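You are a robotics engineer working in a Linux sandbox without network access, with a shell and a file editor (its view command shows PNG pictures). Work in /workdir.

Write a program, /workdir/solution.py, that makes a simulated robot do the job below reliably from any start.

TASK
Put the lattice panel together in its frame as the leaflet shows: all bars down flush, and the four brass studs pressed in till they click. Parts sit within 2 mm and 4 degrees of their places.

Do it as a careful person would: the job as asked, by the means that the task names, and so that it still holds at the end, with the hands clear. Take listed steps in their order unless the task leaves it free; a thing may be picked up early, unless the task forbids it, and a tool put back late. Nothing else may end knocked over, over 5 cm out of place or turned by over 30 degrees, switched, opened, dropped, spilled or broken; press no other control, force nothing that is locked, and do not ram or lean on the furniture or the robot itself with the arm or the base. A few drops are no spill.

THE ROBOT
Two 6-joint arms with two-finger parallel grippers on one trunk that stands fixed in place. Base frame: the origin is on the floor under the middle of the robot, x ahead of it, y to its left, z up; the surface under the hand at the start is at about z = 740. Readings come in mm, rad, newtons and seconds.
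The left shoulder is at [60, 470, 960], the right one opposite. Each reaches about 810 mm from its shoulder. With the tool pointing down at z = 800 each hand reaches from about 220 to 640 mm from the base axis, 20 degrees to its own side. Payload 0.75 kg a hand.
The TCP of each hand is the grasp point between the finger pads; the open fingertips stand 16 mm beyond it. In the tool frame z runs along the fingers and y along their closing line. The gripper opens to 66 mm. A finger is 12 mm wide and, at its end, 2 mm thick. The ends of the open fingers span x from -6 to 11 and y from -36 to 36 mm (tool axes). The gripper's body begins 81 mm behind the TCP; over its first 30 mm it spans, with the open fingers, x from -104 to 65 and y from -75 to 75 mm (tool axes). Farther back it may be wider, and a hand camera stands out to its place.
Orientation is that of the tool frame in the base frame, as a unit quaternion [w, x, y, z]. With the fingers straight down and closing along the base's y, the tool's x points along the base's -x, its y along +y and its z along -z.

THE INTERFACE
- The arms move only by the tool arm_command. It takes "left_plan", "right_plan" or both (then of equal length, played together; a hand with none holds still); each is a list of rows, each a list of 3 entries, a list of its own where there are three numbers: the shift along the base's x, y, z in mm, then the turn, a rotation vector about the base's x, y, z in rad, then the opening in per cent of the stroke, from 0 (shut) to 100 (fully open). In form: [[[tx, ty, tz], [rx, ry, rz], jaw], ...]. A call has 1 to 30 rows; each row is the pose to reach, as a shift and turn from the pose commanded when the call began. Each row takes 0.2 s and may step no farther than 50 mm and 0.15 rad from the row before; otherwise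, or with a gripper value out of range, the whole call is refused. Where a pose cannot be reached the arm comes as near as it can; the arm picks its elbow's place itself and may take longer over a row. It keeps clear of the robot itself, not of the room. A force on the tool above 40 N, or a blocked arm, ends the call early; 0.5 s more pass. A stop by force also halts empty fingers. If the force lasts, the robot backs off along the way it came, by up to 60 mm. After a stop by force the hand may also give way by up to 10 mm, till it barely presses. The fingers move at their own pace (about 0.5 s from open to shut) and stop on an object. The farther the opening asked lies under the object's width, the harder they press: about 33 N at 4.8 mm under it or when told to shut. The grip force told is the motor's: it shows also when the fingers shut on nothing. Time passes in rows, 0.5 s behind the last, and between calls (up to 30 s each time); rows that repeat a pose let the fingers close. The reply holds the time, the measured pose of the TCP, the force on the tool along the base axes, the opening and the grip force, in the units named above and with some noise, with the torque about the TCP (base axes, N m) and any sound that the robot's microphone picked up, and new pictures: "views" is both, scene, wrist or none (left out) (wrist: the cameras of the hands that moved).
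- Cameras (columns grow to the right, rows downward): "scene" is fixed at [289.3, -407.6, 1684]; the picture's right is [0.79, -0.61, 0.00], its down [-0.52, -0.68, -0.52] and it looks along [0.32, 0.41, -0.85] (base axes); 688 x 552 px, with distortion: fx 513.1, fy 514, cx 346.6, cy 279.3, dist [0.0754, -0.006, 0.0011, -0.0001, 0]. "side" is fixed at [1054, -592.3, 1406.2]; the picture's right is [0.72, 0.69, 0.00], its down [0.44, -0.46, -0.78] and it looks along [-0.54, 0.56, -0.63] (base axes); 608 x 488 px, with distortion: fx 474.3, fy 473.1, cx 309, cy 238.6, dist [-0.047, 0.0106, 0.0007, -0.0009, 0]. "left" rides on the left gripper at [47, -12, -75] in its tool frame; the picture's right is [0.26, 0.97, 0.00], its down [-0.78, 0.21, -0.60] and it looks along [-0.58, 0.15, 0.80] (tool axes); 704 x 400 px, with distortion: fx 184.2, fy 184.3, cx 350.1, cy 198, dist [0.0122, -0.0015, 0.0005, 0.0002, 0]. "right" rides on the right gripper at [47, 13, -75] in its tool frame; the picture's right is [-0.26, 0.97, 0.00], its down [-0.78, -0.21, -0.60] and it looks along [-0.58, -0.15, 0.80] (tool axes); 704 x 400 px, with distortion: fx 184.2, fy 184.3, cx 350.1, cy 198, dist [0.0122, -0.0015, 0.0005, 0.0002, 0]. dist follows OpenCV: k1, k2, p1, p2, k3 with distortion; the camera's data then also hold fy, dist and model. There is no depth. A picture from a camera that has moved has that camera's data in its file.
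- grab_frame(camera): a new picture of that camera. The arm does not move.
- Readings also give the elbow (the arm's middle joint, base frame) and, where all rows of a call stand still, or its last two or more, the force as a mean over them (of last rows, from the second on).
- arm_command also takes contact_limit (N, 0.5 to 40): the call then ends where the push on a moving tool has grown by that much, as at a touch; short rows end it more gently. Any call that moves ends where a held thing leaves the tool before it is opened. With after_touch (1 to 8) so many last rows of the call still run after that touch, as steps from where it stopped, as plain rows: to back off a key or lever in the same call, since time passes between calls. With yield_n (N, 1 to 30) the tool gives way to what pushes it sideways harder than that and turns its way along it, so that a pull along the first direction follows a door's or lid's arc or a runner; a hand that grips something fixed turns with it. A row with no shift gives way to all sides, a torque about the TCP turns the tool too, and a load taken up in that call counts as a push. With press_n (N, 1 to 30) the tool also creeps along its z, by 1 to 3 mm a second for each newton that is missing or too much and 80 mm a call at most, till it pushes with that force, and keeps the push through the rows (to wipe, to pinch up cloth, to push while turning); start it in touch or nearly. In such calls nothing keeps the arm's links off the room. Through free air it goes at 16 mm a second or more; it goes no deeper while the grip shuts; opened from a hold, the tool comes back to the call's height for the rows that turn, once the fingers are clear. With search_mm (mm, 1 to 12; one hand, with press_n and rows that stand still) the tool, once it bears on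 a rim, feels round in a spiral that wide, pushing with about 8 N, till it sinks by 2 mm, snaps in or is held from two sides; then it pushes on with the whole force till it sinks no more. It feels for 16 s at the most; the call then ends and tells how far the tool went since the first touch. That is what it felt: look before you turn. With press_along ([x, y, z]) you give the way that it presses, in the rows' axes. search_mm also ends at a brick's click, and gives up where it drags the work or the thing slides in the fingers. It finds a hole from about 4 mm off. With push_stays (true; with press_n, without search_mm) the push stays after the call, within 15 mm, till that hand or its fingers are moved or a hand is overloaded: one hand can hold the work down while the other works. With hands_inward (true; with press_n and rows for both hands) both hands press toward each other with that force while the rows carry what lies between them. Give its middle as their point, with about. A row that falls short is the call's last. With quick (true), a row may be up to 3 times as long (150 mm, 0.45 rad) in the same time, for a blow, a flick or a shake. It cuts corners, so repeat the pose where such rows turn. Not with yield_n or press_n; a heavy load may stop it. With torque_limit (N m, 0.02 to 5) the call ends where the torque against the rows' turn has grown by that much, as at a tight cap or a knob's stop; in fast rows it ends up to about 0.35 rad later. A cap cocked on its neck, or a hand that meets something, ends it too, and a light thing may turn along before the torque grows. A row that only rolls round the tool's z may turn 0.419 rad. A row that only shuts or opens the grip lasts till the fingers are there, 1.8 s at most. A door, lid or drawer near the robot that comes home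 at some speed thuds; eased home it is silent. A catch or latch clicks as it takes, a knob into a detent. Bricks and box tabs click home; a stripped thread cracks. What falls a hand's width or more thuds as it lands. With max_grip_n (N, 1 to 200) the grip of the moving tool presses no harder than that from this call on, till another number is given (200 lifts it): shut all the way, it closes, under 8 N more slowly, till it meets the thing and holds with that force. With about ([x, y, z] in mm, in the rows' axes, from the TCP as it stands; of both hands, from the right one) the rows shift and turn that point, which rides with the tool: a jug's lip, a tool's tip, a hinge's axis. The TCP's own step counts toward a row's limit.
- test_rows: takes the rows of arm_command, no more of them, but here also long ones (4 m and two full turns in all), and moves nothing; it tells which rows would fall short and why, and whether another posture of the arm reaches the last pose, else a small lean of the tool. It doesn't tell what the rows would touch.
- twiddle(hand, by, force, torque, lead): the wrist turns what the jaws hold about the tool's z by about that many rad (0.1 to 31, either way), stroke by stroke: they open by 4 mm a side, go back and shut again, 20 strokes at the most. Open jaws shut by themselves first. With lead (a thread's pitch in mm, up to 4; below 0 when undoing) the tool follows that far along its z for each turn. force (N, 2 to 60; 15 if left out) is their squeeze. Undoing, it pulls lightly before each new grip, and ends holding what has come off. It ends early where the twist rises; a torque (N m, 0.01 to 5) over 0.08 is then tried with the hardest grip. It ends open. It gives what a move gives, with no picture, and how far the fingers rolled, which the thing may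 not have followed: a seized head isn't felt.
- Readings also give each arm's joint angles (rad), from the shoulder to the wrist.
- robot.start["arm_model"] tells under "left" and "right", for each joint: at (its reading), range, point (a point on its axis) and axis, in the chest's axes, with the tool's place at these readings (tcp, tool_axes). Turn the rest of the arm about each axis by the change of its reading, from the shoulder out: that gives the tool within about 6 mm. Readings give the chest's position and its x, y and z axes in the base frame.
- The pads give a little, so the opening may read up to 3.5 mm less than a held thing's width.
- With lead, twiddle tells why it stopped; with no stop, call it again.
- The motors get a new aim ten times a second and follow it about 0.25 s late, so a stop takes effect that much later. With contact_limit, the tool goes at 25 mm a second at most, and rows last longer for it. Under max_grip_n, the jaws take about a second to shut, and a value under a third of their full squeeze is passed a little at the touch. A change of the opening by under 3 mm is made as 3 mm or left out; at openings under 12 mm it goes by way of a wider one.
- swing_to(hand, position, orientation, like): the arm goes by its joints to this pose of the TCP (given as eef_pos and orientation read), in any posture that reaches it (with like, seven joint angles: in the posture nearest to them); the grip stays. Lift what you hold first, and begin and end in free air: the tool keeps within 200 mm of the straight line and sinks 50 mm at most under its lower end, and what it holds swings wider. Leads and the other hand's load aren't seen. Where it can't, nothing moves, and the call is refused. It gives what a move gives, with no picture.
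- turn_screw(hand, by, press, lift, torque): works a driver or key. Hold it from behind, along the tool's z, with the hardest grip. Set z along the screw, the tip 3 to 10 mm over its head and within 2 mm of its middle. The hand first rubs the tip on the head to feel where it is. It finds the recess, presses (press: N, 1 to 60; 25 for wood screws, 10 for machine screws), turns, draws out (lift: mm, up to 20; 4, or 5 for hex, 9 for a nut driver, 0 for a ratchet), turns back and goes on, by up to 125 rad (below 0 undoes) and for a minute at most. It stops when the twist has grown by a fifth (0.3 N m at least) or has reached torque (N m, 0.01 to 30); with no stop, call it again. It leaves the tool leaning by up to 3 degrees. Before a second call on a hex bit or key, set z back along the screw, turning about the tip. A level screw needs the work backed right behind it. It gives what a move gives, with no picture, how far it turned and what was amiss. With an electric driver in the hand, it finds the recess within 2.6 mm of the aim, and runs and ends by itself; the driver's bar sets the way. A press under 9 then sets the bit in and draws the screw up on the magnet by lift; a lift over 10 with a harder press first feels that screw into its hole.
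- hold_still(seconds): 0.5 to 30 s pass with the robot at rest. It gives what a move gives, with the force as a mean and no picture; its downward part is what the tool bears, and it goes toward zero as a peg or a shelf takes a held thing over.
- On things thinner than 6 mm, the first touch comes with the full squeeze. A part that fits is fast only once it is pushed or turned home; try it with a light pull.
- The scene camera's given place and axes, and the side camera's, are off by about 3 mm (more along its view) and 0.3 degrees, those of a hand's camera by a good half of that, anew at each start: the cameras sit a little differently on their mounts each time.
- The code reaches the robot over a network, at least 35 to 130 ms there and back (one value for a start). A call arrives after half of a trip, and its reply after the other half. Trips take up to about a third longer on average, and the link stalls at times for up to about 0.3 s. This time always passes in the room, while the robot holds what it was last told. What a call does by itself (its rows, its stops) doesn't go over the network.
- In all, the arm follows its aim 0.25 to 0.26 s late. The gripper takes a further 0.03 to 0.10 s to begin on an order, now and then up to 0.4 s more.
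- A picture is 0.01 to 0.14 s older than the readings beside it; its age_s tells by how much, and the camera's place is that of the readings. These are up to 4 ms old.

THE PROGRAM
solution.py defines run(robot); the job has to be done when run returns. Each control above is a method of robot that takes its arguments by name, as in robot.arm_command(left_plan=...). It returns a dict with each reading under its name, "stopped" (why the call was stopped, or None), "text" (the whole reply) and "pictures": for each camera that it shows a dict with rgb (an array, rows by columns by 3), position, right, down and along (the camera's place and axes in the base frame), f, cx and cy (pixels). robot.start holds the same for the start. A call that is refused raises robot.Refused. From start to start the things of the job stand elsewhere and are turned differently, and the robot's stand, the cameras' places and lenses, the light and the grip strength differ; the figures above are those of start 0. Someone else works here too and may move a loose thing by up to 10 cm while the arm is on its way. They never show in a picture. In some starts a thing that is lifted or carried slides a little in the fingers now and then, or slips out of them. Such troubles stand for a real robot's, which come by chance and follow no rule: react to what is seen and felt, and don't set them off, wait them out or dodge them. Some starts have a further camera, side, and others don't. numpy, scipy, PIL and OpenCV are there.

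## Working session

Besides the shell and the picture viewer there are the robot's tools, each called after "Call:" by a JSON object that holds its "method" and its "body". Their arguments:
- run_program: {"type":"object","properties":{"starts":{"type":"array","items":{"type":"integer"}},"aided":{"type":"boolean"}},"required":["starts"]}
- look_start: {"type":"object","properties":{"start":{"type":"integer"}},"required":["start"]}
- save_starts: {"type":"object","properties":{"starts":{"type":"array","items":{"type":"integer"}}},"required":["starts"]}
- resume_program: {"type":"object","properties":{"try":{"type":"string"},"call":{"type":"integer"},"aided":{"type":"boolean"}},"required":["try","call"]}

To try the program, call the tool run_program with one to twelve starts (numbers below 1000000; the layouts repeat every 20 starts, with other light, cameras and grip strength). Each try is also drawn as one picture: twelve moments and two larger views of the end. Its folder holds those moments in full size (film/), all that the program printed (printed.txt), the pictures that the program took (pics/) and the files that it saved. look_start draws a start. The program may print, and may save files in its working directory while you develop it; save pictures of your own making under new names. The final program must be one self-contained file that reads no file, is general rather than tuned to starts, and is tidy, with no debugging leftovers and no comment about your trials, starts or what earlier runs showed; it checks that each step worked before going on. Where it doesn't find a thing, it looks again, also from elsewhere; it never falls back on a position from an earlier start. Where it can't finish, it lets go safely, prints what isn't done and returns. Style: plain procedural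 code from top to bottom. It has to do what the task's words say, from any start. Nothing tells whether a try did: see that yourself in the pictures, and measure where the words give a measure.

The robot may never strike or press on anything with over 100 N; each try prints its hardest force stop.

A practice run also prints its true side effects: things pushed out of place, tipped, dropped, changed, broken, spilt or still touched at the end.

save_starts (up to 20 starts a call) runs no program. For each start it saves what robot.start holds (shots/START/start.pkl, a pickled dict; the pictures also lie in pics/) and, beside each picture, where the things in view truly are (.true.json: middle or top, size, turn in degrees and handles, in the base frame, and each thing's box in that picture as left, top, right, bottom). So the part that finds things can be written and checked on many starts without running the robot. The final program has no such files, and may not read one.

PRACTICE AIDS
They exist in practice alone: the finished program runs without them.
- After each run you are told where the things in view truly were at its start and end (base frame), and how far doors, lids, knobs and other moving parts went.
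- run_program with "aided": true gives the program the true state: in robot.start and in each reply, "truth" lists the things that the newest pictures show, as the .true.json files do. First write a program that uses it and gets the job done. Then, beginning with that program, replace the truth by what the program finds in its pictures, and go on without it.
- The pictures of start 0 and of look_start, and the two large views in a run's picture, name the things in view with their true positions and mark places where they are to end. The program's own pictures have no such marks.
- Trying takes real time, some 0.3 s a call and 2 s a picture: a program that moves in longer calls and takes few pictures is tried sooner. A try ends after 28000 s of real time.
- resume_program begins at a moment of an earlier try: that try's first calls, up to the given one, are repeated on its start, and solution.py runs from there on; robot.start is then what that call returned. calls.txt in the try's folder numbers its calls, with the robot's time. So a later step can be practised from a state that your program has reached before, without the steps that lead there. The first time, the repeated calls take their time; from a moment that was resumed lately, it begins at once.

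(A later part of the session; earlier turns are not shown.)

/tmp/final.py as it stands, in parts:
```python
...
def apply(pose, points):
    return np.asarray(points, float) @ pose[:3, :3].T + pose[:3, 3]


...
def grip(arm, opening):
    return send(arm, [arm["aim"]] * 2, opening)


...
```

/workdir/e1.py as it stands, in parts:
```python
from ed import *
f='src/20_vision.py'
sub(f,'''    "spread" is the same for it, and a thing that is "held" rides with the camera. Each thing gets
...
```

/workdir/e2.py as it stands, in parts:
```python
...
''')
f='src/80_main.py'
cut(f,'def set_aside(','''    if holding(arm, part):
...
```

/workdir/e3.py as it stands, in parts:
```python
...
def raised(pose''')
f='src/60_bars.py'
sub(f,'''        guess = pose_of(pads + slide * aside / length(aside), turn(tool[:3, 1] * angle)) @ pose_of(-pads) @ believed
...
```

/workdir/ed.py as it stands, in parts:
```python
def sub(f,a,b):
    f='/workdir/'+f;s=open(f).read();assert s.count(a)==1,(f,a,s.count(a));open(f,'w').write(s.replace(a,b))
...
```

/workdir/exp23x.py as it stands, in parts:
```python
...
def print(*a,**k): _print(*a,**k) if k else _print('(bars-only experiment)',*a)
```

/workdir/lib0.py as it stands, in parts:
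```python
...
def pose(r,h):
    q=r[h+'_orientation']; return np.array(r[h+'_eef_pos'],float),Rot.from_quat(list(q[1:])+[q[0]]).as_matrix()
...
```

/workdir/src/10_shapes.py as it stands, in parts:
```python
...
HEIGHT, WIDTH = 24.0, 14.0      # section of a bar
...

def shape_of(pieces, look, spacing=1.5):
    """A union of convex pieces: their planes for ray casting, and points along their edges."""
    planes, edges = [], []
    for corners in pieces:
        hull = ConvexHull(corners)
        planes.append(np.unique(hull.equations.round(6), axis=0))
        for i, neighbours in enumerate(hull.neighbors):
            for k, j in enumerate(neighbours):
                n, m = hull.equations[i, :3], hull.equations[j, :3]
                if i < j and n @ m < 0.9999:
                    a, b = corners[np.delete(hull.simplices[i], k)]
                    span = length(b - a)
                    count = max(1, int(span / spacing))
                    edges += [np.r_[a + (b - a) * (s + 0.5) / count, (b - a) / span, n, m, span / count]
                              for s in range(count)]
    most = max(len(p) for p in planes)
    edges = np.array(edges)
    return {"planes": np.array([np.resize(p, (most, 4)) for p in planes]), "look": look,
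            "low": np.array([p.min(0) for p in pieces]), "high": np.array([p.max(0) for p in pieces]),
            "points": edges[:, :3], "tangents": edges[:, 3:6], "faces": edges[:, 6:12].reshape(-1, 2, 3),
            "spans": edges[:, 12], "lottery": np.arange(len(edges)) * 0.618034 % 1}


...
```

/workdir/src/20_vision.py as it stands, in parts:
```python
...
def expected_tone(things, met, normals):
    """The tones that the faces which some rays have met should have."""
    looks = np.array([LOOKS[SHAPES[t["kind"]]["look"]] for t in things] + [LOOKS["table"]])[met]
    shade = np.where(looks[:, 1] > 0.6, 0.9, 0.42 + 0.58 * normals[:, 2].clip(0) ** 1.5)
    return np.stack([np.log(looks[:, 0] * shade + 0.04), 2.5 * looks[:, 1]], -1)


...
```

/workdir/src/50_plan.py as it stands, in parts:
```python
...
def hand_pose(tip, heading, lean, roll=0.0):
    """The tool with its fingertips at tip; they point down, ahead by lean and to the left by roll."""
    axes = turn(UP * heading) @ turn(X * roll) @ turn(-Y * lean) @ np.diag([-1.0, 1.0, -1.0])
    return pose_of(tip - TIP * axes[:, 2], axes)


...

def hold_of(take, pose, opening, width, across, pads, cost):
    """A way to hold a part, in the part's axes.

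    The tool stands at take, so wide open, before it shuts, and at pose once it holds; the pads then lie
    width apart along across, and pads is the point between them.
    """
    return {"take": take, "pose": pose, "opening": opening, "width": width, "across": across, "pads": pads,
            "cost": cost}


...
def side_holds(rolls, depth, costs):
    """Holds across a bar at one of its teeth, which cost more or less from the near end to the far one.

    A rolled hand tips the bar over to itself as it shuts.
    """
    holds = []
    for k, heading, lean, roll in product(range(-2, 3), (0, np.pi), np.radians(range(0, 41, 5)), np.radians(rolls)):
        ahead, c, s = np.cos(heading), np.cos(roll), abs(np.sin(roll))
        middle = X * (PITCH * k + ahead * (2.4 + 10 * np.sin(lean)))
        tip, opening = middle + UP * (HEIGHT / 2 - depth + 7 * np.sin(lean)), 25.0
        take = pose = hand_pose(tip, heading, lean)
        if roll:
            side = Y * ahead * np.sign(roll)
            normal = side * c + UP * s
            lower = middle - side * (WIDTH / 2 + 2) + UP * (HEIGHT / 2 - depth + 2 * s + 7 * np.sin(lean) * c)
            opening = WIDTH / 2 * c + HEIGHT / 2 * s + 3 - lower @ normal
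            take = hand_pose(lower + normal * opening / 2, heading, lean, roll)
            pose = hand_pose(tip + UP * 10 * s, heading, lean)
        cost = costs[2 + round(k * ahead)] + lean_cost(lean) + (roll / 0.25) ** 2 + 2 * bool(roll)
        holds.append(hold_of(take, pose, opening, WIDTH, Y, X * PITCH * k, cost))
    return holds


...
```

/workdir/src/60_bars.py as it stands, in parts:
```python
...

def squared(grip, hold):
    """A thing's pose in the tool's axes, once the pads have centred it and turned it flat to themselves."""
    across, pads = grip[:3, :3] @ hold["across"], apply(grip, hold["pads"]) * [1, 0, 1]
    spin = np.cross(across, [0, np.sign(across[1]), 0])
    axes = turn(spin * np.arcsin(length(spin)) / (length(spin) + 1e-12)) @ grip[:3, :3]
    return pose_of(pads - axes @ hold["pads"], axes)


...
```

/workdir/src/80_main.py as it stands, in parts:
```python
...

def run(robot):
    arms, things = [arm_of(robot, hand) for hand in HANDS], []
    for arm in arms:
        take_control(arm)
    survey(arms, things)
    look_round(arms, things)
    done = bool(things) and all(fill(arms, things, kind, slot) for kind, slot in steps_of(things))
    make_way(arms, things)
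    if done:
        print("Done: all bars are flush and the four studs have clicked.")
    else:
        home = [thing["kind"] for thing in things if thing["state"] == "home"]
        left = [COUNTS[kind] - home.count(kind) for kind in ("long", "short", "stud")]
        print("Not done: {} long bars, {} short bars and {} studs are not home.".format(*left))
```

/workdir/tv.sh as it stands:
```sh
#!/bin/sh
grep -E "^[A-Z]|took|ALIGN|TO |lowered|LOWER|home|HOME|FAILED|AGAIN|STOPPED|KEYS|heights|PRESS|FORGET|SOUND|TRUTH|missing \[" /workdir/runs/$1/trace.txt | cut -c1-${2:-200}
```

```bash
cd /workdir; cat > lint.py <<'E'
import ast,sys,builtins,symtable
src=open(sys.argv[1]).read();tree=ast.parse(src);top=symtable.symtable(src,'f','exec')
defined={s.get_name() for s in top.get_symbols() if s.is_assigned() or s.is_imported() or s.is_namespace()}|set(dir(builtins))
used=set()
def frees(t): 
    return {s.get_name() for c in t.get_children() for s in c.get_symbols() if s.is_free()}|{n for c in t.get_children() for n in frees(c)}
def walk(t):
    for s in t.get_symbols():
        n=s.get_name()
        if s.is_referenced() and (s.is_global() or t is top):
            used.add(n)
            if n not in defined: print('UNDEFINED',n,t.get_name(),t.get_lineno())
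        if t is not top and s.is_local() and not s.is_referenced() and n not in frees(t) and n not in('_','.0'): print('unused local',n,t.get_name(),t.get_lineno())
        if t is not top and s.is_local() and n in defined: print('shadows',n,t.get_name(),t.get_lineno())
    for c in t.get_children(): walk(c)
walk(top)
print('unused globals',{s.get_name() for s in top.get_symbols()}-used)
print('no docstring',[n.name for n in tree.body if isinstance(n,ast.FunctionDef) and not ast.get_docstring(n) and n.end_lineno-n.lineno>3])
E
python3 lint.py /tmp/final.py; time python3 t22.py q 0 7 17
```

```text
unused local ys block 93
unused local zs block 93
unused local ys tooth 97
unused local ys teeth 105
unused local root teeth 105
unused local tip teeth 105
unused local end_chamfer teeth 105
unused local angles lathe 111
shadows look shape_of 116
unused local most shape_of 116
unused local side frame_shape 139
unused local arm rows_between 535
unused local start send 543
unused local part without 631
unused local kind of_kind 635
shadows kind of_kind 635
unused local spread refit 701
shadows kind resting 754
shadows kind outline_points 783
shadows take hold_of 806
shadows take side_holds 820
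shadows kind fetching_holds 879
shadows kind turned_ways 933
unused local place turned_ways 933
unused local cost turned_ways 933
unused local frame slots_of 939
shadows kind slots_of 939
unused local kind table_places 948
shadows kind table_places 948
unused local ground table_places 948
unused local others relay_places 957
shadows kind plan_carry 965
unused local things make_way 1048
unused local busy make_way 1048
shadows kind likeness 1075
shadows kind top_view 1085
shadows kind sightings 1096
shadows kind missing 1110
unused local holder holes_of 1124
unused local place find_holder 1128
unused local camera come_to_rest 1148
shadows kind come_to_rest 1148
unused local slot ways_in 1166
unused local kind ways_in 1166
shadows kind ways_in 1166
shadows kind find_bars 1177
shadows kind find_all 1198
unused local spot stud_near 1260
unused local standing stud_near 1260
unused local side viewpoints 1279
unused local middle viewpoints 1279
unused local radius hide_arm 1311
shadows kind genexpr 1334
shadows grip squared 1405
unused local leading dip 1482
unused local trailing dip 1482
shadows kind steps_of 1660
shadows kind genexpr 1666
shadows kind set_aside 1688
shadows kind bring 1714
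unused local slot bring 1714
shadows kind finish 1730
shadows kind fill 1742
unused local robot run 1752
unused local home run 1752
shadows kind run 1752
shadows kind genexpr 1758
unused globals {'run'}
no docstring ['run']
start 0 [carry r 42 n2] [carry r 76 n2] [carry r 112 n2] [carry r 98 n2] rows 855
start 7 [carry r 30 n2] [carry r 46 n2] [carry r 75 n2] [carry r 89 n2] [carry l 53 n2] rows 900
start 17 [carry r 22 n2] [carry r 82 n2] [carry l 50 n2] rows 886
real	1m31.412s
user	1m31.047s
sys	0m0.063s
```

```bash
cd /workdir; python3 - <<'E'
from ed import *
f='src/10_shapes.py'
sub(f,'def shape_of(pieces, look, spacing','def shape_of(pieces, material, spacing')
sub(f,'"look": look,','"material": material,')
sub('src/20_vision.py','["look"]]','["material"]]')
f='src/50_plan.py'
sub(f,'def hold_of(take, pose,','def hold_of(taking, pose,')
sub(f,'The tool stands at take, so wide open, before it shuts, and at pose once it holds; the pads then lie\n    width apart along across, and pads is the point between them.','The tool stands at taking, so wide open, before it shuts, and at pose once it holds; the pads then lie\n    width apart along across, and pads is the point between them.')
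sub(f,'{"take": take,','{"take": taking,')
sub(f,'        take = pose = hand_pose','        taking = pose = hand_pose')
sub(f,'            take = hand_pose(lower','            taking = hand_pose(lower')
sub(f,'hold_of(take, pose, opening, WIDTH','hold_of(taking, pose, opening, WIDTH')
f='src/60_bars.py'
sub(f,'def squared(grip, hold):','def squared(pose, hold):')
sub(f,'grip[:3, :3] @ hold["across"], apply(grip, hold["pads"])','pose[:3, :3] @ hold["across"], apply(pose, hold["pads"])')
sub(f,'1e-12)) @ grip[:3, :3]','1e-12)) @ pose[:3, :3]')
sub('src/80_main.py','''def run(robot):
''','''def run(robot):
    """Find the parts, fill the slots one after the other and fold the arms away."""
''')
E
cat src/[0-8]*.py > /tmp/final.py; python3 lint.py /tmp/final.py | grep -v "unused local\|shadows kind"; ./mk.sh exp22.py; cp -r src bak/src_032
```

```text
unused globals {'run'}
no docstring []
```

Call:
{"method": "run_program", "body": {"starts": [140,141,142,143,144,145,146,147,148,149,150,151]}}

```text
start 140: the program ran to its end; ended at 1057 s after 561 calls; force stops 0; side effects: none; picture: runs/032_start140/film.png
truly, at the start (base frame, mm): long teak bar middle [702.0, -189.0, 752.0], turned 3.0 degrees; long teak bar middle [606.0, -230.0, 752.0], turned -1.0 degrees; long teak bar middle [622.0, -280.0, 752.0], turned -2.0 degrees; long teak bar middle [629.0, -328.0, 752.0], turned -4.0 degrees; short ash bar middle [369.0, 285.0, 752.0], turned -75.0 degrees; short ash bar middle [491.0, 403.0, 752.0], turned -85.0 degrees; short ash bar middle [563.0, 361.0, 752.0], turned -95.0 degrees; short ash bar middle [612.0, 410.0, 752.0], turned -93.0 degrees; short ash bar middle [656.0, 396.0, 752.0], turned -91.0 degrees; short ash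 bar middle [692.0, 386.0, 752.0], turned -90.0 degrees; brass stud middle [509.0, -380.0, 758.0], turned -90.0 degrees; brass stud middle [561.0, -380.0, 758.0], turned -90.0 degrees; brass stud middle [613.0, -380.0, 758.0], turned -90.0 degrees; brass stud middle [665.0, -380.0, 758.0], turned -90.0 degrees; tool tray middle [395.0, -700.0, 757.0], turned -90.0 degrees; pocket level middle [467.0, -700.0, 760.0], turned -87.0 degrees
truly, at the end (base frame, mm): long teak bar middle [510.0, 40.0, 752.0], turned 90.0 degrees; long teak bar middle [552.0, 40.0, 752.0], turned 90.0 degrees; long teak bar middle [636.0, 40.0, 752.0], turned 90.0 degrees; long teak bar middle [594.0, 40.0, 752.0], turned 90.0 degrees; short ash bar middle [573.0, 145.0, 752.0], turned 180.0 degrees; short ash bar middle [573.0, 103.0, 752.0], turned 0.0 degrees; short ash bar middle [573.0, 19.0, 752.0], turned 0.0 degrees; short ash bar middle [573.0, 61.0, 752.0], turned 0.0 degrees; short ash bar middle [573.0, -23.0, 752.0], turned 180.0 degrees; short ash bar middle [572.0, -65.0, 752.0], turned 180.0 degrees; brass stud middle [462.0, -113.0, 764.0], turned -16.0 degrees; brass stud middle [684.0, 193.0, 764.0], turned 0.0 degrees; brass stud middle [462.0, 193.0, 764.0], turned 15.0 degrees; brass stud middle [684.0, -113.0, 764.0], turned -30.0 degrees
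Done: all bars are flush and the four studs have clicked.

start 141: the program ran to its end; ended at 1120 s after 571 calls; force stops 0; side effects: none; picture: runs/032_start141/film.png
truly, at the start (base frame, mm): long teak bar middle [537.0, -182.0, 752.0], turned -2.0 degrees; long teak bar middle [616.0, -230.0, 752.0], turned -4.0 degrees; long teak bar middle [568.0, -280.0, 752.0], turned -3.0 degrees; long teak bar middle [611.0, -327.0, 752.0], turned 3.0 degrees; short ash bar middle [385.0, 338.0, 752.0], turned -121.0 degrees; short ash bar middle [513.0, 415.0, 752.0], turned -84.0 degrees; short ash bar middle [573.0, 403.0, 752.0], turned -89.0 degrees; short ash bar middle [610.0, 363.0, 752.0], turned -91.0 degrees; short ash bar middle [647.0, 366.0, 752.0], turned -88.0 degrees; short ash bar middle [710.0, 386.0, 752.0], turned -103.0 degrees; brass stud middle [509.0, -380.0, 758.0], turned -90.0 degrees; brass stud middle [561.0, -380.0, 758.0], turned -90.0 degrees; brass stud middle [613.0, -380.0, 758.0], turned -90.0 degrees; brass stud middle [665.0, -380.0, 758.0], turned -90.0 degrees; lattice frame middle [572.0, 40.0, 752.0], turned -90.0 degrees
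truly, at the end (base frame, mm): long teak bar middle [551.0, 40.0, 752.0], turned 90.0 degrees; long teak bar middle [509.0, 40.0, 752.0], turned 90.0 degrees; long teak bar middle [593.0, 40.0, 752.0], turned 90.0 degrees; long teak bar middle [635.0, 40.0, 752.0], turned -90.0 degrees; short ash bar middle [572.0, 103.0, 752.0], turned -180.0 degrees; short ash bar middle [572.0, 61.0, 752.0], turned 0.0 degrees; short ash bar middle [572.0, 19.0, 752.0], turned 0.0 degrees; short ash bar middle [572.0, 145.0, 752.0], turned 0.0 degrees; short ash bar middle [572.0, -23.0, 752.0], turned -180.0 degrees; short ash bar middle [572.0, -65.0, 752.0], turned 0.0 degrees; brass stud middle [461.0, -113.0, 764.0], turned -15.0 degrees; brass stud middle [683.0, -113.0, 764.0], turned -15.0 degrees; brass stud middle [683.0, 193.0, 764.0], turned 0.0 degrees; brass stud middle [461.0, 193.0, 764.0], turned 45.0 degrees
Done: all bars are flush and the four studs have clicked.

start 142: the program ran to its end; ended at 1082 s after 568 calls; force stops 0; side effects: none; picture: runs/032_start142/film.png
truly, at the start (base frame, mm): long teak bar middle [605.0, -189.0, 752.0], turned -1.0 degrees; long teak bar middle [550.0, -237.0, 752.0], turned 0.0 degrees; long teak bar middle [612.0, -274.0, 752.0], turned 0.0 degrees; long teak bar middle [629.0, -329.0, 752.0], turned -2.0 degrees; short ash bar middle [437.0, 404.0, 752.0], turned -115.0 degrees; short ash bar middle [523.0, 422.0, 752.0], turned -94.0 degrees; short ash bar middle [564.0, 364.0, 752.0], turned -90.0 degrees; short ash bar middle [606.0, 379.0, 752.0], turned -97.0 degrees; short ash bar middle [664.0, 355.0, 752.0], turned -87.0 degrees; short ash bar middle [702.0, 376.0, 752.0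], turned -89.0 degrees; brass stud middle [509.0, -380.0, 758.0], turned -90.0 degrees; brass stud middle [561.0, -380.0, 758.0], turned -90.0 degrees; brass stud middle [613.0, -380.0, 758.0], turned -90.0 degrees; brass stud middle [665.0, -380.0, 758.0], turned -90.0 degrees; lattice frame middle [572.0, 40.0, 752.0], turned -90.0 degrees
truly, at the end (base frame, mm): long teak bar middle [509.0, 40.0, 752.0], turned 90.0 degrees; long teak bar middle [635.0, 40.0, 752.0], turned 90.0 degrees; long teak bar middle [593.0, 40.0, 752.0], turned 90.0 degrees; long teak bar middle [551.0, 40.0, 752.0], turned 90.0 degrees; short ash bar middle [572.0, 61.0, 752.0], turned 180.0 degrees; short ash bar middle [573.0, 145.0, 752.0], turned 180.0 degrees; short ash bar middle [572.0, 19.0, 752.0], turned 0.0 degrees; short ash bar middle [572.0, 103.0, 752.0], turned 0.0 degrees; short ash bar middle [572.0, -23.0, 752.0], turned 180.0 degrees; short ash bar middle [572.0, -65.0, 752.0], turned 180.0 degrees; brass stud middle [460.0, -112.0, 764.0], turned -16.0 degrees; brass stud middle [462.0, 194.0, 764.0], turned 15.0 degrees; brass stud middle [682.0, -113.0, 764.0], turned -15.0 degrees; brass stud middle [684.0, 193.0, 764.0], turned 15.0 degrees
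Done: all bars are flush and the four studs have clicked.

start 143: the program ran to its end; ended at 1049 s after 557 calls; force stops 0; side effects: none; picture: runs/032_start143/film.png
truly, at the start (base frame, mm): long teak bar middle [604.0, -181.0, 752.0], turned -3.0 degrees; long teak bar middle [585.0, -221.0, 752.0], turned 1.0 degrees; long teak bar middle [586.0, -265.0, 752.0], turned 0.0 degrees; long teak bar middle [620.0, -320.0, 752.0], turned 3.0 degrees; short ash bar middle [448.0, 380.0, 752.0], turned -77.0 degrees; short ash bar middle [533.0, 421.0, 752.0], turned -89.0 degrees; short ash bar middle [576.0, 347.0, 752.0], turned -91.0 degrees; short ash bar middle [612.0, 370.0, 752.0], turned -90.0 degrees; short ash bar middle [649.0, 353.0, 752.0], turned -93.0 degrees; short ash bar middle [702.0, 376.0, 752.0], turned -89.0 degrees; brass stud middle [509.0, -380.0, 758.0], turned -90.0 degrees; brass stud middle [561.0, -380.0, 758.0], turned -90.0 degrees; brass stud middle [613.0, -380.0, 758.0], turned -90.0 degrees; brass stud middle [665.0, -380.0, 758.0], turned -90.0 degrees; lattice frame middle [572.0, 40.0, 752.0], turned -90.0 degrees
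truly, at the end (base frame, mm): long teak bar middle [509.0, 40.0, 752.0], turned 90.0 degrees; long teak bar middle [551.0, 40.0, 752.0], turned 90.0 degrees; long teak bar middle [635.0, 40.0, 752.0], turned 90.0 degrees; long teak bar middle [593.0, 40.0, 752.0], turned 90.0 degrees; short ash bar middle [572.0, 103.0, 752.0], turned 0.0 degrees; short ash bar middle [572.0, 145.0, 752.0], turned 0.0 degrees; short ash bar middle [572.0, 61.0, 752.0], turned 0.0 degrees; short ash bar middle [572.0, 19.0, 752.0], turned 0.0 degrees; short ash bar middle [572.0, -23.0, 752.0], turned -180.0 degrees; short ash bar middle [572.0, -65.0, 752.0], turned -180.0 degrees; brass stud middle [461.0, -113.0, 764.0], turned -14.0 degrees; brass stud middle [683.0, -113.0, 764.0], turned -14.0 degrees; brass stud middle [461.0, 193.0, 764.0], turned -75.0 degrees; brass stud middle [683.0, 193.0, 764.0], turned 16.0 degrees
Done: all bars are flush and the four studs have clicked.

start 144: the program ran to its end; ended at 1219 s after 678 calls; force stops 0; side effects: none; picture: runs/032_start144/film.png
truly, at the start (base frame, mm): long teak bar middle [611.0, -187.0, 752.0], turned 2.0 degrees; long teak bar middle [582.0, -228.0, 752.0], turned 0.0 degrees; long teak bar middle [624.0, -277.0, 752.0], turned -1.0 degrees; long teak bar middle [595.0, -322.0, 752.0], turned -2.0 degrees; short ash bar middle [427.0, 373.0, 752.0], turned -80.0 degrees; short ash bar middle [491.0, 385.0, 752.0], turned -91.0 degrees; short ash bar middle [554.0, 401.0, 752.0], turned -82.0 degrees; short ash bar middle [619.0, 363.0, 752.0], turned -91.0 degrees; short ash bar middle [656.0, 364.0, 752.0], turned -91.0 degrees; short ash bar middle [726.0, 386.0, 752.0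], turned -81.0 degrees; brass stud middle [509.0, -380.0, 758.0], turned -90.0 degrees; brass stud middle [561.0, -380.0, 758.0], turned -90.0 degrees; brass stud middle [613.0, -380.0, 758.0], turned -90.0 degrees; brass stud middle [665.0, -380.0, 758.0], turned -90.0 degrees; lattice frame middle [572.0, 40.0, 752.0], turned -90.0 degrees
truly, at the end (base frame, mm): long teak bar middle [635.0, 40.0, 752.0], turned 90.0 degrees; long teak bar middle [551.0, 40.0, 752.0], turned 90.0 degrees; long teak bar middle [593.0, 40.0, 752.0], turned 90.0 degrees; long teak bar middle [509.0, 40.0, 752.0], turned 90.0 degrees; short ash bar middle [572.0, 145.0, 752.0], turned 0.0 degrees; short ash bar middle [572.0, 103.0, 752.0], turned 0.0 degrees; short ash bar middle [572.0, 61.0, 752.0], turned 0.0 degrees; short ash bar middle [572.0, 19.0, 752.0], turned 0.0 degrees; short ash bar middle [573.0, -23.0, 752.0], turned -180.0 degrees; short ash bar middle [573.0, -65.0, 752.0], turned -180.0 degrees; brass stud middle [462.0, -113.0, 764.0], turned -91.0 degrees; brass stud middle [683.0, 193.0, 764.0], turned -61.0 degrees; brass stud middle [461.0, 193.0, 764.0], turned 17.0 degrees; brass stud middle [684.0, -113.0, 764.0], turned -33.0 degrees
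Done: all bars are flush and the four studs have clicked.

start 145: the program ran to its end; ended at 1057 s after 572 calls; force stops 0; side effects: none; picture: runs/032_start145/film.png
truly, at the start (base frame, mm): long teak bar middle [577.0, -180.0, 752.0], turned 1.0 degrees; long teak bar middle [590.0, -223.0, 752.0], turned -1.0 degrees; long teak bar middle [477.0, -272.0, 752.0], turned -4.0 degrees; long teak bar middle [648.0, -321.0, 752.0], turned 2.0 degrees; short ash bar middle [363.0, 343.0, 752.0], turned -65.0 degrees; short ash bar middle [488.0, 355.0, 752.0], turned -97.0 degrees; short ash bar middle [546.0, 381.0, 752.0], turned -96.0 degrees; short ash bar middle [623.0, 415.0, 752.0], turned -89.0 degrees; short ash bar middle [656.0, 364.0, 752.0], turned -91.0 degrees; short ash bar middle [709.0, 424.0, 752.0], turned -89.0 degrees; brass stud middle [509.0, -380.0, 758.0], turned -90.0 degrees; brass stud middle [561.0, -380.0, 758.0], turned -90.0 degrees; brass stud middle [613.0, -380.0, 758.0], turned -90.0 degrees; brass stud middle [665.0, -380.0, 758.0], turned -90.0 degrees; lattice frame middle [572.0, 40.0, 752.0], turned -90.0 degrees
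truly, at the end (base frame, mm): long teak bar middle [509.0, 40.0, 752.0], turned 90.0 degrees; long teak bar middle [635.0, 40.0, 752.0], turned 90.0 degrees; long teak bar middle [551.0, 40.0, 752.0], turned 90.0 degrees; long teak bar middle [593.0, 40.0, 752.0], turned 90.0 degrees; short ash bar middle [572.0, 145.0, 752.0], turned 0.0 degrees; short ash bar middle [572.0, 103.0, 752.0], turned 0.0 degrees; short ash bar middle [572.0, 19.0, 752.0], turned 0.0 degrees; short ash bar middle [572.0, 61.0, 752.0], turned 0.0 degrees; short ash bar middle [572.0, -23.0, 752.0], turned 180.0 degrees; short ash bar middle [572.0, -65.0, 752.0], turned 180.0 degrees; brass stud middle [461.0, -113.0, 764.0], turned -16.0 degrees; brass stud middle [683.0, -113.0, 764.0], turned -30.0 degrees; brass stud middle [461.0, 193.0, 764.0], turned -77.0 degrees; brass stud middle [683.0, 193.0, 764.0], turned 15.0 degrees
Done: all bars are flush and the four studs have clicked.

start 146: the program ran to its end; ended at 1093 s after 569 calls; force stops 0; side effects: none; picture: runs/032_start146/film.png
truly, at the start (base frame, mm): long teak bar middle [674.0, -183.0, 752.0], turned -5.0 degrees; long teak bar middle [632.0, -231.0, 752.0], turned 1.0 degrees; long teak bar middle [598.0, -269.0, 752.0], turned 0.0 degrees; long teak bar middle [568.0, -308.0, 752.0], turned -1.0 degrees; short ash bar middle [370.0, 310.0, 752.0], turned -112.0 degrees; short ash bar middle [477.0, 351.0, 752.0], turned -84.0 degrees; short ash bar middle [539.0, 332.0, 752.0], turned -96.0 degrees; short ash bar middle [589.0, 398.0, 752.0], turned -87.0 degrees; short ash bar middle [645.0, 354.0, 752.0], turned -89.0 degrees; short ash bar middle [686.0, 354.0, 752.0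], turned -85.0 degrees; brass stud middle [509.0, -380.0, 758.0], turned -90.0 degrees; brass stud middle [561.0, -380.0, 758.0], turned -90.0 degrees; brass stud middle [613.0, -380.0, 758.0], turned -90.0 degrees; brass stud middle [665.0, -380.0, 758.0], turned -90.0 degrees; lattice frame middle [572.0, 40.0, 752.0], turned -90.0 degrees
truly, at the end (base frame, mm): long teak bar middle [509.0, 40.0, 752.0], turned 90.0 degrees; long teak bar middle [593.0, 40.0, 752.0], turned 90.0 degrees; long teak bar middle [551.0, 40.0, 752.0], turned 90.0 degrees; long teak bar middle [635.0, 40.0, 752.0], turned 90.0 degrees; short ash bar middle [572.0, 145.0, 752.0], turned 0.0 degrees; short ash bar middle [572.0, 61.0, 752.0], turned 0.0 degrees; short ash bar middle [572.0, 19.0, 752.0], turned 0.0 degrees; short ash bar middle [572.0, 103.0, 752.0], turned 0.0 degrees; short ash bar middle [572.0, -23.0, 752.0], turned 180.0 degrees; short ash bar middle [572.0, -65.0, 752.0], turned 180.0 degrees; brass stud middle [461.0, -112.0, 764.0], turned -5.0 degrees; brass stud middle [683.0, 193.0, 764.0], turned 2.0 degrees; brass stud middle [461.0, 194.0, 764.0], turned -89.0 degrees; brass stud middle [683.0, -113.0, 764.0], turned -108.0 degrees
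Done: all bars are flush and the four studs have clicked.

start 147: the program ran to its end; ended at 1112 s after 609 calls; force stops 0; side effects: none; picture: runs/032_start147/film.png
truly, at the start (base frame, mm): long teak bar middle [638.0, -182.0, 752.0], turned 0.0 degrees; long teak bar middle [605.0, -237.0, 752.0], turned 2.0 degrees; long teak bar middle [625.0, -278.0, 752.0], turned 3.0 degrees; long teak bar middle [603.0, -325.0, 752.0], turned -3.0 degrees; short ash bar middle [368.0, 316.0, 752.0], turned -91.0 degrees; short ash bar middle [483.0, 405.0, 752.0], turned -81.0 degrees; short ash bar middle [576.0, 371.0, 752.0], turned -91.0 degrees; short ash bar middle [615.0, 356.0, 752.0], turned -86.0 degrees; short ash bar middle [659.0, 387.0, 752.0], turned -90.0 degrees; short ash bar middle [701.0, 405.0, 752.0], turned -92.0 degrees; brass stud middle [509.0, -380.0, 758.0], turned -90.0 degrees; brass stud middle [561.0, -380.0, 758.0], turned -90.0 degrees; brass stud middle [613.0, -380.0, 758.0], turned -90.0 degrees; brass stud middle [665.0, -380.0, 758.0], turned -90.0 degrees; lattice frame middle [572.0, 40.0, 752.0], turned -90.0 degrees
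truly, at the end (base frame, mm): long teak bar middle [509.0, 40.0, 752.0], turned 90.0 degrees; long teak bar middle [551.0, 40.0, 752.0], turned 90.0 degrees; long teak bar middle [593.0, 40.0, 752.0], turned 90.0 degrees; long teak bar middle [635.0, 40.0, 752.0], turned 90.0 degrees; short ash bar middle [572.0, 145.0, 752.0], turned 0.0 degrees; short ash bar middle [572.0, 19.0, 752.0], turned 0.0 degrees; short ash bar middle [572.0, 61.0, 752.0], turned -180.0 degrees; short ash bar middle [572.0, 103.0, 752.0], turned 0.0 degrees; short ash bar middle [572.0, -23.0, 752.0], turned -180.0 degrees; short ash bar middle [572.0, -65.0, 752.0], turned -180.0 degrees; brass stud middle [462.0, -113.0, 764.0], turned -106.0 degrees; brass stud middle [684.0, -113.0, 764.0], turned -147.0 degrees; brass stud middle [683.0, 193.0, 764.0], turned 0.0 degrees; brass stud middle [461.0, 193.0, 764.0], turned -82.0 degrees
Done: all bars are flush and the four studs have clicked.

start 148: the program ran to its end; ended at 1064 s after 573 calls; force stops 0; side effects: none; picture: runs/032_start148/film.png
truly, at the start (base frame, mm): long teak bar middle [597.0, -187.0, 752.0], turned -1.0 degrees; long teak bar middle [590.0, -231.0, 752.0], turned 0.0 degrees; long teak bar middle [587.0, -278.0, 752.0], turned 2.0 degrees; long teak bar middle [564.0, -332.0, 752.0], turned -1.0 degrees; short ash bar middle [388.0, 359.0, 752.0], turned -105.0 degrees; short ash bar middle [482.0, 397.0, 752.0], turned -82.0 degrees; short ash bar middle [551.0, 391.0, 752.0], turned -78.0 degrees; short ash bar middle [620.0, 382.0, 752.0], turned -92.0 degrees; short ash bar middle [665.0, 367.0, 752.0], turned -90.0 degrees; short ash bar middle [703.0, 367.0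, 752.0], turned -92.0 degrees; brass stud middle [509.0, -380.0, 758.0], turned -90.0 degrees; brass stud middle [561.0, -380.0, 758.0], turned -90.0 degrees; brass stud middle [613.0, -380.0, 758.0], turned -90.0 degrees; brass stud middle [665.0, -380.0, 758.0], turned -90.0 degrees; tool tray middle [395.0, -700.0, 757.0], turned -90.0 degrees; pocket level middle [467.0, -700.0, 760.0], turned -87.0 degrees
truly, at the end (base frame, mm): long teak bar middle [509.0, 40.0, 752.0], turned 90.0 degrees; long teak bar middle [551.0, 40.0, 752.0], turned 90.0 degrees; long teak bar middle [635.0, 40.0, 752.0], turned 90.0 degrees; long teak bar middle [593.0, 40.0, 752.0], turned 90.0 degrees; short ash bar middle [573.0, 145.0, 752.0], turned 0.0 degrees; short ash bar middle [572.0, 103.0, 752.0], turned 0.0 degrees; short ash bar middle [572.0, 19.0, 752.0], turned 0.0 degrees; short ash bar middle [572.0, 61.0, 752.0], turned 0.0 degrees; short ash bar middle [572.0, -23.0, 752.0], turned 180.0 degrees; short ash bar middle [572.0, -65.0, 752.0], turned 180.0 degrees; brass stud middle [460.0, -112.0, 764.0], turned -15.0 degrees; brass stud middle [684.0, 193.0, 764.0], turned 0.0 degrees; brass stud middle [462.0, 194.0, 764.0], turned 14.0 degrees; brass stud middle [682.0, -113.0, 764.0], turned -118.0 degrees
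Done: all bars are flush and the four studs have clicked.

start 149: the program ran to its end; ended at 1060 s after 567 calls; force stops 0; side effects: none; picture: runs/032_start149/film.png
truly, at the start (base frame, mm): long teak bar middle [619.0, -172.0, 752.0], turned 2.0 degrees; long teak bar middle [611.0, -232.0, 752.0], turned 2.0 degrees; long teak bar middle [575.0, -276.0, 752.0], turned 1.0 degrees; long teak bar middle [617.0, -322.0, 752.0], turned -4.0 degrees; short ash bar middle [354.0, 349.0, 752.0], turned -73.0 degrees; short ash bar middle [474.0, 406.0, 752.0], turned -105.0 degrees; short ash bar middle [557.0, 334.0, 752.0], turned -97.0 degrees; short ash bar middle [613.0, 360.0, 752.0], turned -90.0 degrees; short ash bar middle [647.0, 371.0, 752.0], turned -91.0 degrees; short ash bar middle [696.0, 430.0, 752.0], turned -89.0 degrees; brass stud middle [509.0, -380.0, 758.0], turned -90.0 degrees; brass stud middle [561.0, -380.0, 758.0], turned -90.0 degrees; brass stud middle [613.0, -380.0, 758.0], turned -90.0 degrees; brass stud middle [665.0, -380.0, 758.0], turned -90.0 degrees
truly, at the end (base frame, mm): long teak bar middle [509.0, 40.0, 752.0], turned 90.0 degrees; long teak bar middle [635.0, 40.0, 752.0], turned 90.0 degrees; long teak bar middle [593.0, 40.0, 752.0], turned 90.0 degrees; long teak bar middle [551.0, 40.0, 752.0], turned 90.0 degrees; short ash bar middle [572.0, 145.0, 752.0], turned 180.0 degrees; short ash bar middle [572.0, 103.0, 752.0], turned 180.0 degrees; short ash bar middle [572.0, 19.0, 752.0], turned 0.0 degrees; short ash bar middle [572.0, 61.0, 752.0], turned 0.0 degrees; short ash bar middle [572.0, -23.0, 752.0], turned 180.0 degrees; short ash bar middle [572.0, -65.0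, 752.0], turned 180.0 degrees; brass stud middle [461.0, -113.0, 764.0], turned -90.0 degrees; brass stud middle [684.0, 193.0, 764.0], turned -16.0 degrees; brass stud middle [462.0, 193.0, 764.0], turned 14.0 degrees; brass stud middle [683.0, -113.0, 764.0], turned -106.0 degrees
Done: all bars are flush and the four studs have clicked.

start 150: the program ran to its end; ended at 927 s after 466 calls; force stops 14, the hardest at 46 N; side effects: none; picture: runs/032_start150/film.png
truly, at the start (base frame, mm): long teak bar middle [578.0, -183.0, 752.0], turned 3.0 degrees; long teak bar middle [596.0, -234.0, 752.0], turned -2.0 degrees; long teak bar middle [592.0, -278.0, 752.0], turned -2.0 degrees; long teak bar middle [482.0, -328.0, 752.0], turned -3.0 degrees; short ash bar middle [380.0, 331.0, 752.0], turned -102.0 degrees; short ash bar middle [482.0, 418.0, 752.0], turned -74.0 degrees; short ash bar middle [567.0, 373.0, 752.0], turned -91.0 degrees; short ash bar middle [608.0, 361.0, 752.0], turned -96.0 degrees; short ash bar middle [667.0, 373.0, 752.0], turned -88.0 degrees; short ash bar middle [740.0, 397.0, 752.0], turned -96.0 degrees; brass stud middle [509.0, -380.0, 758.0], turned -90.0 degrees; brass stud middle [561.0, -380.0, 758.0], turned -90.0 degrees; brass stud middle [613.0, -380.0, 758.0], turned -90.0 degrees; brass stud middle [665.0, -380.0, 758.0], turned -90.0 degrees; lattice frame middle [572.0, 40.0, 752.0], turned -90.0 degrees
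truly, at the end (base frame, mm): long teak bar middle [510.0, 39.0, 755.0], turned 90.0 degrees; long teak bar middle [533.0, -185.0, 752.0], turned -2.0 degrees; long teak bar middle [552.0, 39.0, 757.0], turned 90.0 degrees; long teak bar middle [383.0, 78.0, 747.0], turned -92.0 degrees; short ash bar middle [380.0, 331.0, 752.0], turned -102.0 degrees; short ash bar middle [482.0, 418.0, 752.0], turned -74.0 degrees; short ash bar middle [567.0, 373.0, 752.0], turned -91.0 degrees; short ash bar middle [608.0, 361.0, 752.0], turned -96.0 degrees; short ash bar middle [667.0, 373.0, 752.0], turned -88.0 degrees; short ash bar middle [740.0, 397.0, 752.0], turned -96.0 degrees; brass stud middle [509.0, -380.0, 758.0], turned -90.0 degrees; brass stud middle [561.0, -380.0, 758.0], turned -90.0 degrees; brass stud middle [613.0, -380.0, 758.0], turned -90.0 degrees; brass stud middle [665.0, -380.0, 758.0], turned -90.0 degrees
Not done: 3 long bars, 6 short bars and 4 studs are not home.

start 151: the program ran to its end; ended at 1119 s after 567 calls; force stops 0; side effects: none; picture: runs/032_start151/film.png
truly, at the start (base frame, mm): long teak bar middle [624.0, -188.0, 752.0], turned -3.0 degrees; long teak bar middle [588.0, -236.0, 752.0], turned -3.0 degrees; long teak bar middle [612.0, -274.0, 752.0], turned 1.0 degrees; long teak bar middle [502.0, -326.0, 752.0], turned 2.0 degrees; short ash bar middle [378.0, 309.0, 752.0], turned -114.0 degrees; short ash bar middle [491.0, 340.0, 752.0], turned -74.0 degrees; short ash bar middle [575.0, 343.0, 752.0], turned -89.0 degrees; short ash bar middle [613.0, 363.0, 752.0], turned -88.0 degrees; short ash bar middle [650.0, 349.0, 752.0], turned -91.0 degrees; short ash bar middle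 [709.0, 385.0, 752.0], turned -80.0 degrees; brass stud middle [509.0, -380.0, 758.0], turned -90.0 degrees; brass stud middle [561.0, -380.0, 758.0], turned -90.0 degrees; brass stud middle [613.0, -380.0, 758.0], turned -90.0 degrees; brass stud middle [665.0, -380.0, 758.0], turned -90.0 degrees; tool tray middle [395.0, -700.0, 757.0], turned -90.0 degrees; pocket level middle [467.0, -700.0, 760.0], turned -87.0 degrees
truly, at the end (base frame, mm): long teak bar middle [509.0, 40.0, 752.0], turned 90.0 degrees; long teak bar middle [551.0, 40.0, 752.0], turned 90.0 degrees; long teak bar middle [593.0, 40.0, 752.0], turned 90.0 degrees; long teak bar middle [635.0, 40.0, 752.0], turned 90.0 degrees; short ash bar middle [572.0, 145.0, 752.0], turned 0.0 degrees; short ash bar middle [572.0, 61.0, 752.0], turned 0.0 degrees; short ash bar middle [572.0, 103.0, 752.0], turned 0.0 degrees; short ash bar middle [572.0, 19.0, 752.0], turned 0.0 degrees; short ash bar middle [572.0, -23.0, 752.0], turned -180.0 degrees; short ash bar middle [573.0, -65.0, 752.0], turned -180.0 degrees; brass stud middle [462.0, -113.0, 764.0], turned -15.0 degrees; brass stud middle [684.0, -113.0, 764.0], turned -138.0 degrees; brass stud middle [683.0, 193.0, 764.0], turned -3.0 degrees; brass stud middle [461.0, 193.0, 764.0], turned -89.0 degrees
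Done: all bars are flush and the four studs have clicked.
```

```bash
cd /workdir; ./tv.sh 032_start150 220 | head -150
```

```text
SURVEY call 2 - 5 missing [0, 0, 0] gone  new fr(574,37,-90) ho(590,-385,0) st(512,-385,0) st(564,-385,0) st(616,-385,0) st(668,-385,0) sh(381,329,78) sh(668,372,92) sh(609,360,84) sh(568,372,90) sh(741,396,85) sh(482,41
LOOK ROUND 5
  missing [0, 0, 0]
  survey 18 - 20 missing [0, 0, 0] gone  new 
TAKE call 20 t 63 long [ 581.  -185.7  752. ] right k=-2 L=25 w=14 head 4 lean 25 roll 0 strain 0.9
  took True 13.2
  TO [511.   37.2] roll 0 head 90 lean 25 roll 0 True strain 0.1
  lowered True call 42
  heights [ 1.  -0.1]
  home
  survey 44 - 46 missing [0, 0, 0] gone  new 
TAKE call 46 t 114 long [ 598.  -237.9  752. ] right k=2 L=40 w=14 head -2 lean 40 roll 0 strain 1.5
  FORGET lo(598,-238,178)
  took False 25.1
SURVEY call 48 - 50 missing [0, 0, 0] gone  new lo(536,-189,178)
TAKE call 50 t 123 long [ 484.1 -331.5  752. ] right k=-2 L=35 w=28 head 87 lean 35 roll 0 strain 0.4
  took True 26.2
  TO [553.   37.3] roll 0 head 0 lean 35 roll 0 True strain 0.4
  lowered True call 70
  heights [10.3  0.8]
  PRESS left [558.5 159.2 774.7]
  heights [10.9  0.6]
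  PRESS left [558.2 159.2 775.3]
  heights [10.9  0.7]
  NOT HOME
  survey 98 - 100 missing [0, 0, 0] gone  new 
TAKE call 100 t 224 long [552.8  37.4 757.8] left k=-2 L=25 w=14 head -90 lean 23 roll -0 strain 0.2
   STOPPED call 107 stopped in row 4 (left hand): the force on the tool passed its limit at 40 N (the readings are from after the stop); the commanded pose is now the measured one
  MOVE FAILED
  took True 13.2
  TO [553.   37.3] roll 0 head -90 lean 25 roll 0 True strain 0.2
   STOPPED call 109 stopped in row 5 (left hand): the held thing left the tool; the commanded pose is now the measured one
  MOVE FAILED
  LOWER FAILED call 111 0.0
SET ASIDE
  FORGET lo(553,38,-90 Z808 PITCH 0 ROLL -0 m0.84)
SURVEY call 114 - 116 missing [0, 0, 0] gone  new lo(552,38,-90)
TAKE call 116 t 251 long [552.3  37.6 752. ] left k=-2 L=20 w=14 head -90 lean 20 roll 0 strain 0.2
  ALIGN True shift 5 cross 110/152
  took True 13.0
  TO [553.   37.3] roll 0 head -90 lean 20 roll 0 True strain 0.2
   STOPPED call 127 stopped in row 5 (left hand): the force on the tool passed its limit at 40 N (the readings are from after the stop); the commanded pose is now the measured one
  MOVE FAILED
   STOPPED call 129 stopped in row 3 (left hand): the force on the tool passed its limit at 40 N (the readings are from after the stop); the commanded pose is now the measured one
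  TRAVEL FAILED
  LOWER FAILED call 130 13.0
SET ASIDE
  TO [552.3  37.6] roll 0 head -90 lean 20 roll 0 False strain 0.2
   STOPPED call 131 stopped in row 6 (left hand): the held thing left the tool; the commanded pose is now the measured one
  MOVE FAILED
  LOWER FAILED call 133 0.0
  FORGET lo(553,38,-90 Z806 PITCH 0 ROLL -0 m0.57)
SURVEY call 136 - 138 missing [0, 0, 0] gone  new lo(551,38,-89)
TAKE call 138 t 294 long [551.1  38.1 752. ] left k=-1 L=30 w=14 head -89 lean 30 roll 0 strain 0.2
  ALIGN True shift 42 cross 88/141
  took False 25.1
SURVEY call 140 - 142 missing [0, 0, 0] gone lo(551,-11,-89) new lo(551,38,-89)
TAKE call 142 t 313 long [551.1  38.1 752. ] left k=-1 L=35 w=14 head -89 lean 35 roll 0 strain 0.2
  FORGET lo(551,38,-89)
  took False 25.1
SURVEY call 144 - 146 missing [0, 0, 0] gone  new lo(551,38,-89)
TAKE call 146 t 331 long [551.1  38.2 752. ] left k=-2 L=30 w=14 head -89 lean 30 roll 0 strain 0.2
  ALIGN True shift 9 cross 87/142
  ALIGN True shift 3 cross 116/156
   STOPPED call 155 stopped in row 4 (left hand): the force on the tool passed its limit at 40 N (the readings are from after the stop); the commanded pose is now the measured one
  MOVE FAILED
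  took True 12.7
  TO [553.   37.3] roll 0 head -90 lean 30 roll 0 True strain 0.2
   STOPPED call 157 stopped in row 5 (left hand): the force on the tool passed its limit at 40 N (the readings are from after the stop); the commanded pose is now the measured one
  MOVE FAILED
   STOPPED call 159 stopped in row 3 (left hand): the force on the tool passed its limit at 40 N (the readings are from after the stop); the commanded pose is now the measured one
  TRAVEL FAILED
  LOWER FAILED call 160 13.0
SET ASIDE
  TO [551.1  38.2] roll 0 head -89 lean 30 roll 0 False strain 0.2
   STOPPED call 161 stopped in row 5 (left hand): the force on the tool passed its limit at 40 N (the readings are from after the stop); the commanded pose is now the measured one
  MOVE FAILED
   STOPPED call 163 stopped in row 3 (left hand): the force on the tool passed its limit at 40 N (the readings are from after the stop); the commanded pose is now the measured one
  TRAVEL FAILED
  LOWER FAILED call 164 13.0
  TO [395.   36.8] roll 0 head -90 lean 30 roll 0 False strain 0.6
   STOPPED call 165 stopped in row 5 (left hand): the force on the tool passed its limit at 40 N (the readings are from after the stop); the commanded pose is now the measured one
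  MOVE FAILED
   STOPPED call 167 stopped in row 3 (left hand): the force on the tool passed its limit at 46 N (the readings are from after the stop); the commanded pose is now the measured one
  TRAVEL FAILED
  LOWER FAILED call 168 13.2
  TO [395.   36.8] roll 10 head -90 lean 30 roll 10 False strain 1.9
   STOPPED call 169 stopped in row 5 (left hand): the force on the tool passed its limit at 40 N (the readings are from after the stop); the commanded pose is now the measured one
  MOVE FAILED
   STOPPED call 171 stopped in row 3 (left hand): the force on the tool passed its limit at 46 N (the readings are from after the stop); the commanded pose is now the measured one
  TRAVEL FAILED
  LOWER FAILED call 172 13.2
  FORGET lo(549,43,-86 Z770 PITCH -2 ROLL 3 m0.50)
SURVEY call 176 - 178 missing [0, 0, 0] gone  new lo(545,37,92 Z770 PITCH 2 ROLL -0 m0.87)
TAKE call 178 t 384 long [544.6  36.7 770.1] left k=1 L=30 w=14 head -88 lean 28 roll 0 strain 0.2
   STOPPED call 188 stopped in row 4 (left hand): the force on the tool passed its limit at 40 N (the readings are from after the stop); the commanded pose is now the measured one
  MOVE FAILED
  took True 13.2
  TO [553.   37.3] roll 0 head -90 lean 30 roll 0 True strain 0.3
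   STOPPED call 190 stopped in row 5 (left hand): the force on the tool passed its limit at 40 N (the readings are from after the stop); the commanded pose is now the measured one
  MOVE FAILED
  lowered True call 208
  heights [5.2 2.8]
  PRESS left [558.4 159.3 770.2]
  heights [4.9 3.3]
  PRESS left [558.4 159.3 770. ]
  heights [5.4 3.1]
  NOT HOME
  survey 238 - 240 missing [0, 0, 0] gone  new 
TAKE call 240 t 490 long [552.9  36.8 756.3] left k=-1 L=40 w=14 head -90 lean 40 roll 0 strain 0.3
  ALIGN True shift -41 cross 94/122
  took True 13.2
  TO [553.   37.3] roll 0 head -90 lean 40 roll 0 True strain 0.3
  LOWER FAILED call 263 13.2
SET ASIDE
  TO [552.9  36.8] roll 0 head -90 lean 40 roll 0 False strain 0.2
  lowered True call 272
  heights None
  FORGET lo(553,37,-90 Z756 PITCH -0 ROLL 0 m0.16)
  NOT HOME
SURVEY call 277 - 279 missing [0, 0, 0] gone  new lo(550,28,92 Z769 PITCH -3 ROLL 180 m0.58)
TAKE call 279 t 567 long [550.2  28.  769. ] left k=1 L=155 w=14 head -88 lean 28 roll 0 strain 1.0
  ALIGN True shift -75 cross 28/56
  took False 24.3
  survey 281 - 283 missing [0, 0, 0] gone  new 
TAKE call 283 t 586 long [551.7 -47.1 767.8] right k=-2 L=155 w=14 head 91 lean 20 roll -0 strain 0.2
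  took True 13.2
  TO [395.   36.8] roll 135 head 90 lean 25 roll -45 False strain 1.1
  FORGET lo(395,37,90 Z753 PITCH 0 ROLL 135 m0.00)
  lowered True call 305
SURVEY call 305 - 307 missing [0, 0, 0] gone  new lo(383,75,-92 Z747 PITCH 0 ROLL 90 m0.77)
TAKE call 307 t 626 long [ 593.3 -272.7  752. ] right k=2 L=35 w=28 head -92 lean 35 roll 0 strain 0.5
  took True 26.2
  TO [553.   37.3] roll 0 head 0 lean 35 roll 0 True strain 0.4
  lowered True call 329
  heights [4.7 2.1]
  PRESS left [558.4 160.  769.7]
  heights [2.5 4.2]
  PRESS right [558.6 -84.5 770.2]
  heights [3.9 3.1]
  NOT HOME
  survey 358 - 360 missing [0, 0, 0] gone  new 
TAKE call 360 t 736 long [553.1  37.7 755.5] left k=-2 L=35 w=14 head -90 lean 35 roll -0 strain 0.3
  took True 13.2
  TO [553.   37.3] roll 0 head -90 lean 35 roll 0 True strain 0.3
  lowered True call 382
  heights [2.  4.4]
  PRESS right [558.8 -85.2 770.3]
  heights [4.4 3.1]
  PRESS left [558.4 159.5 769.5]
```

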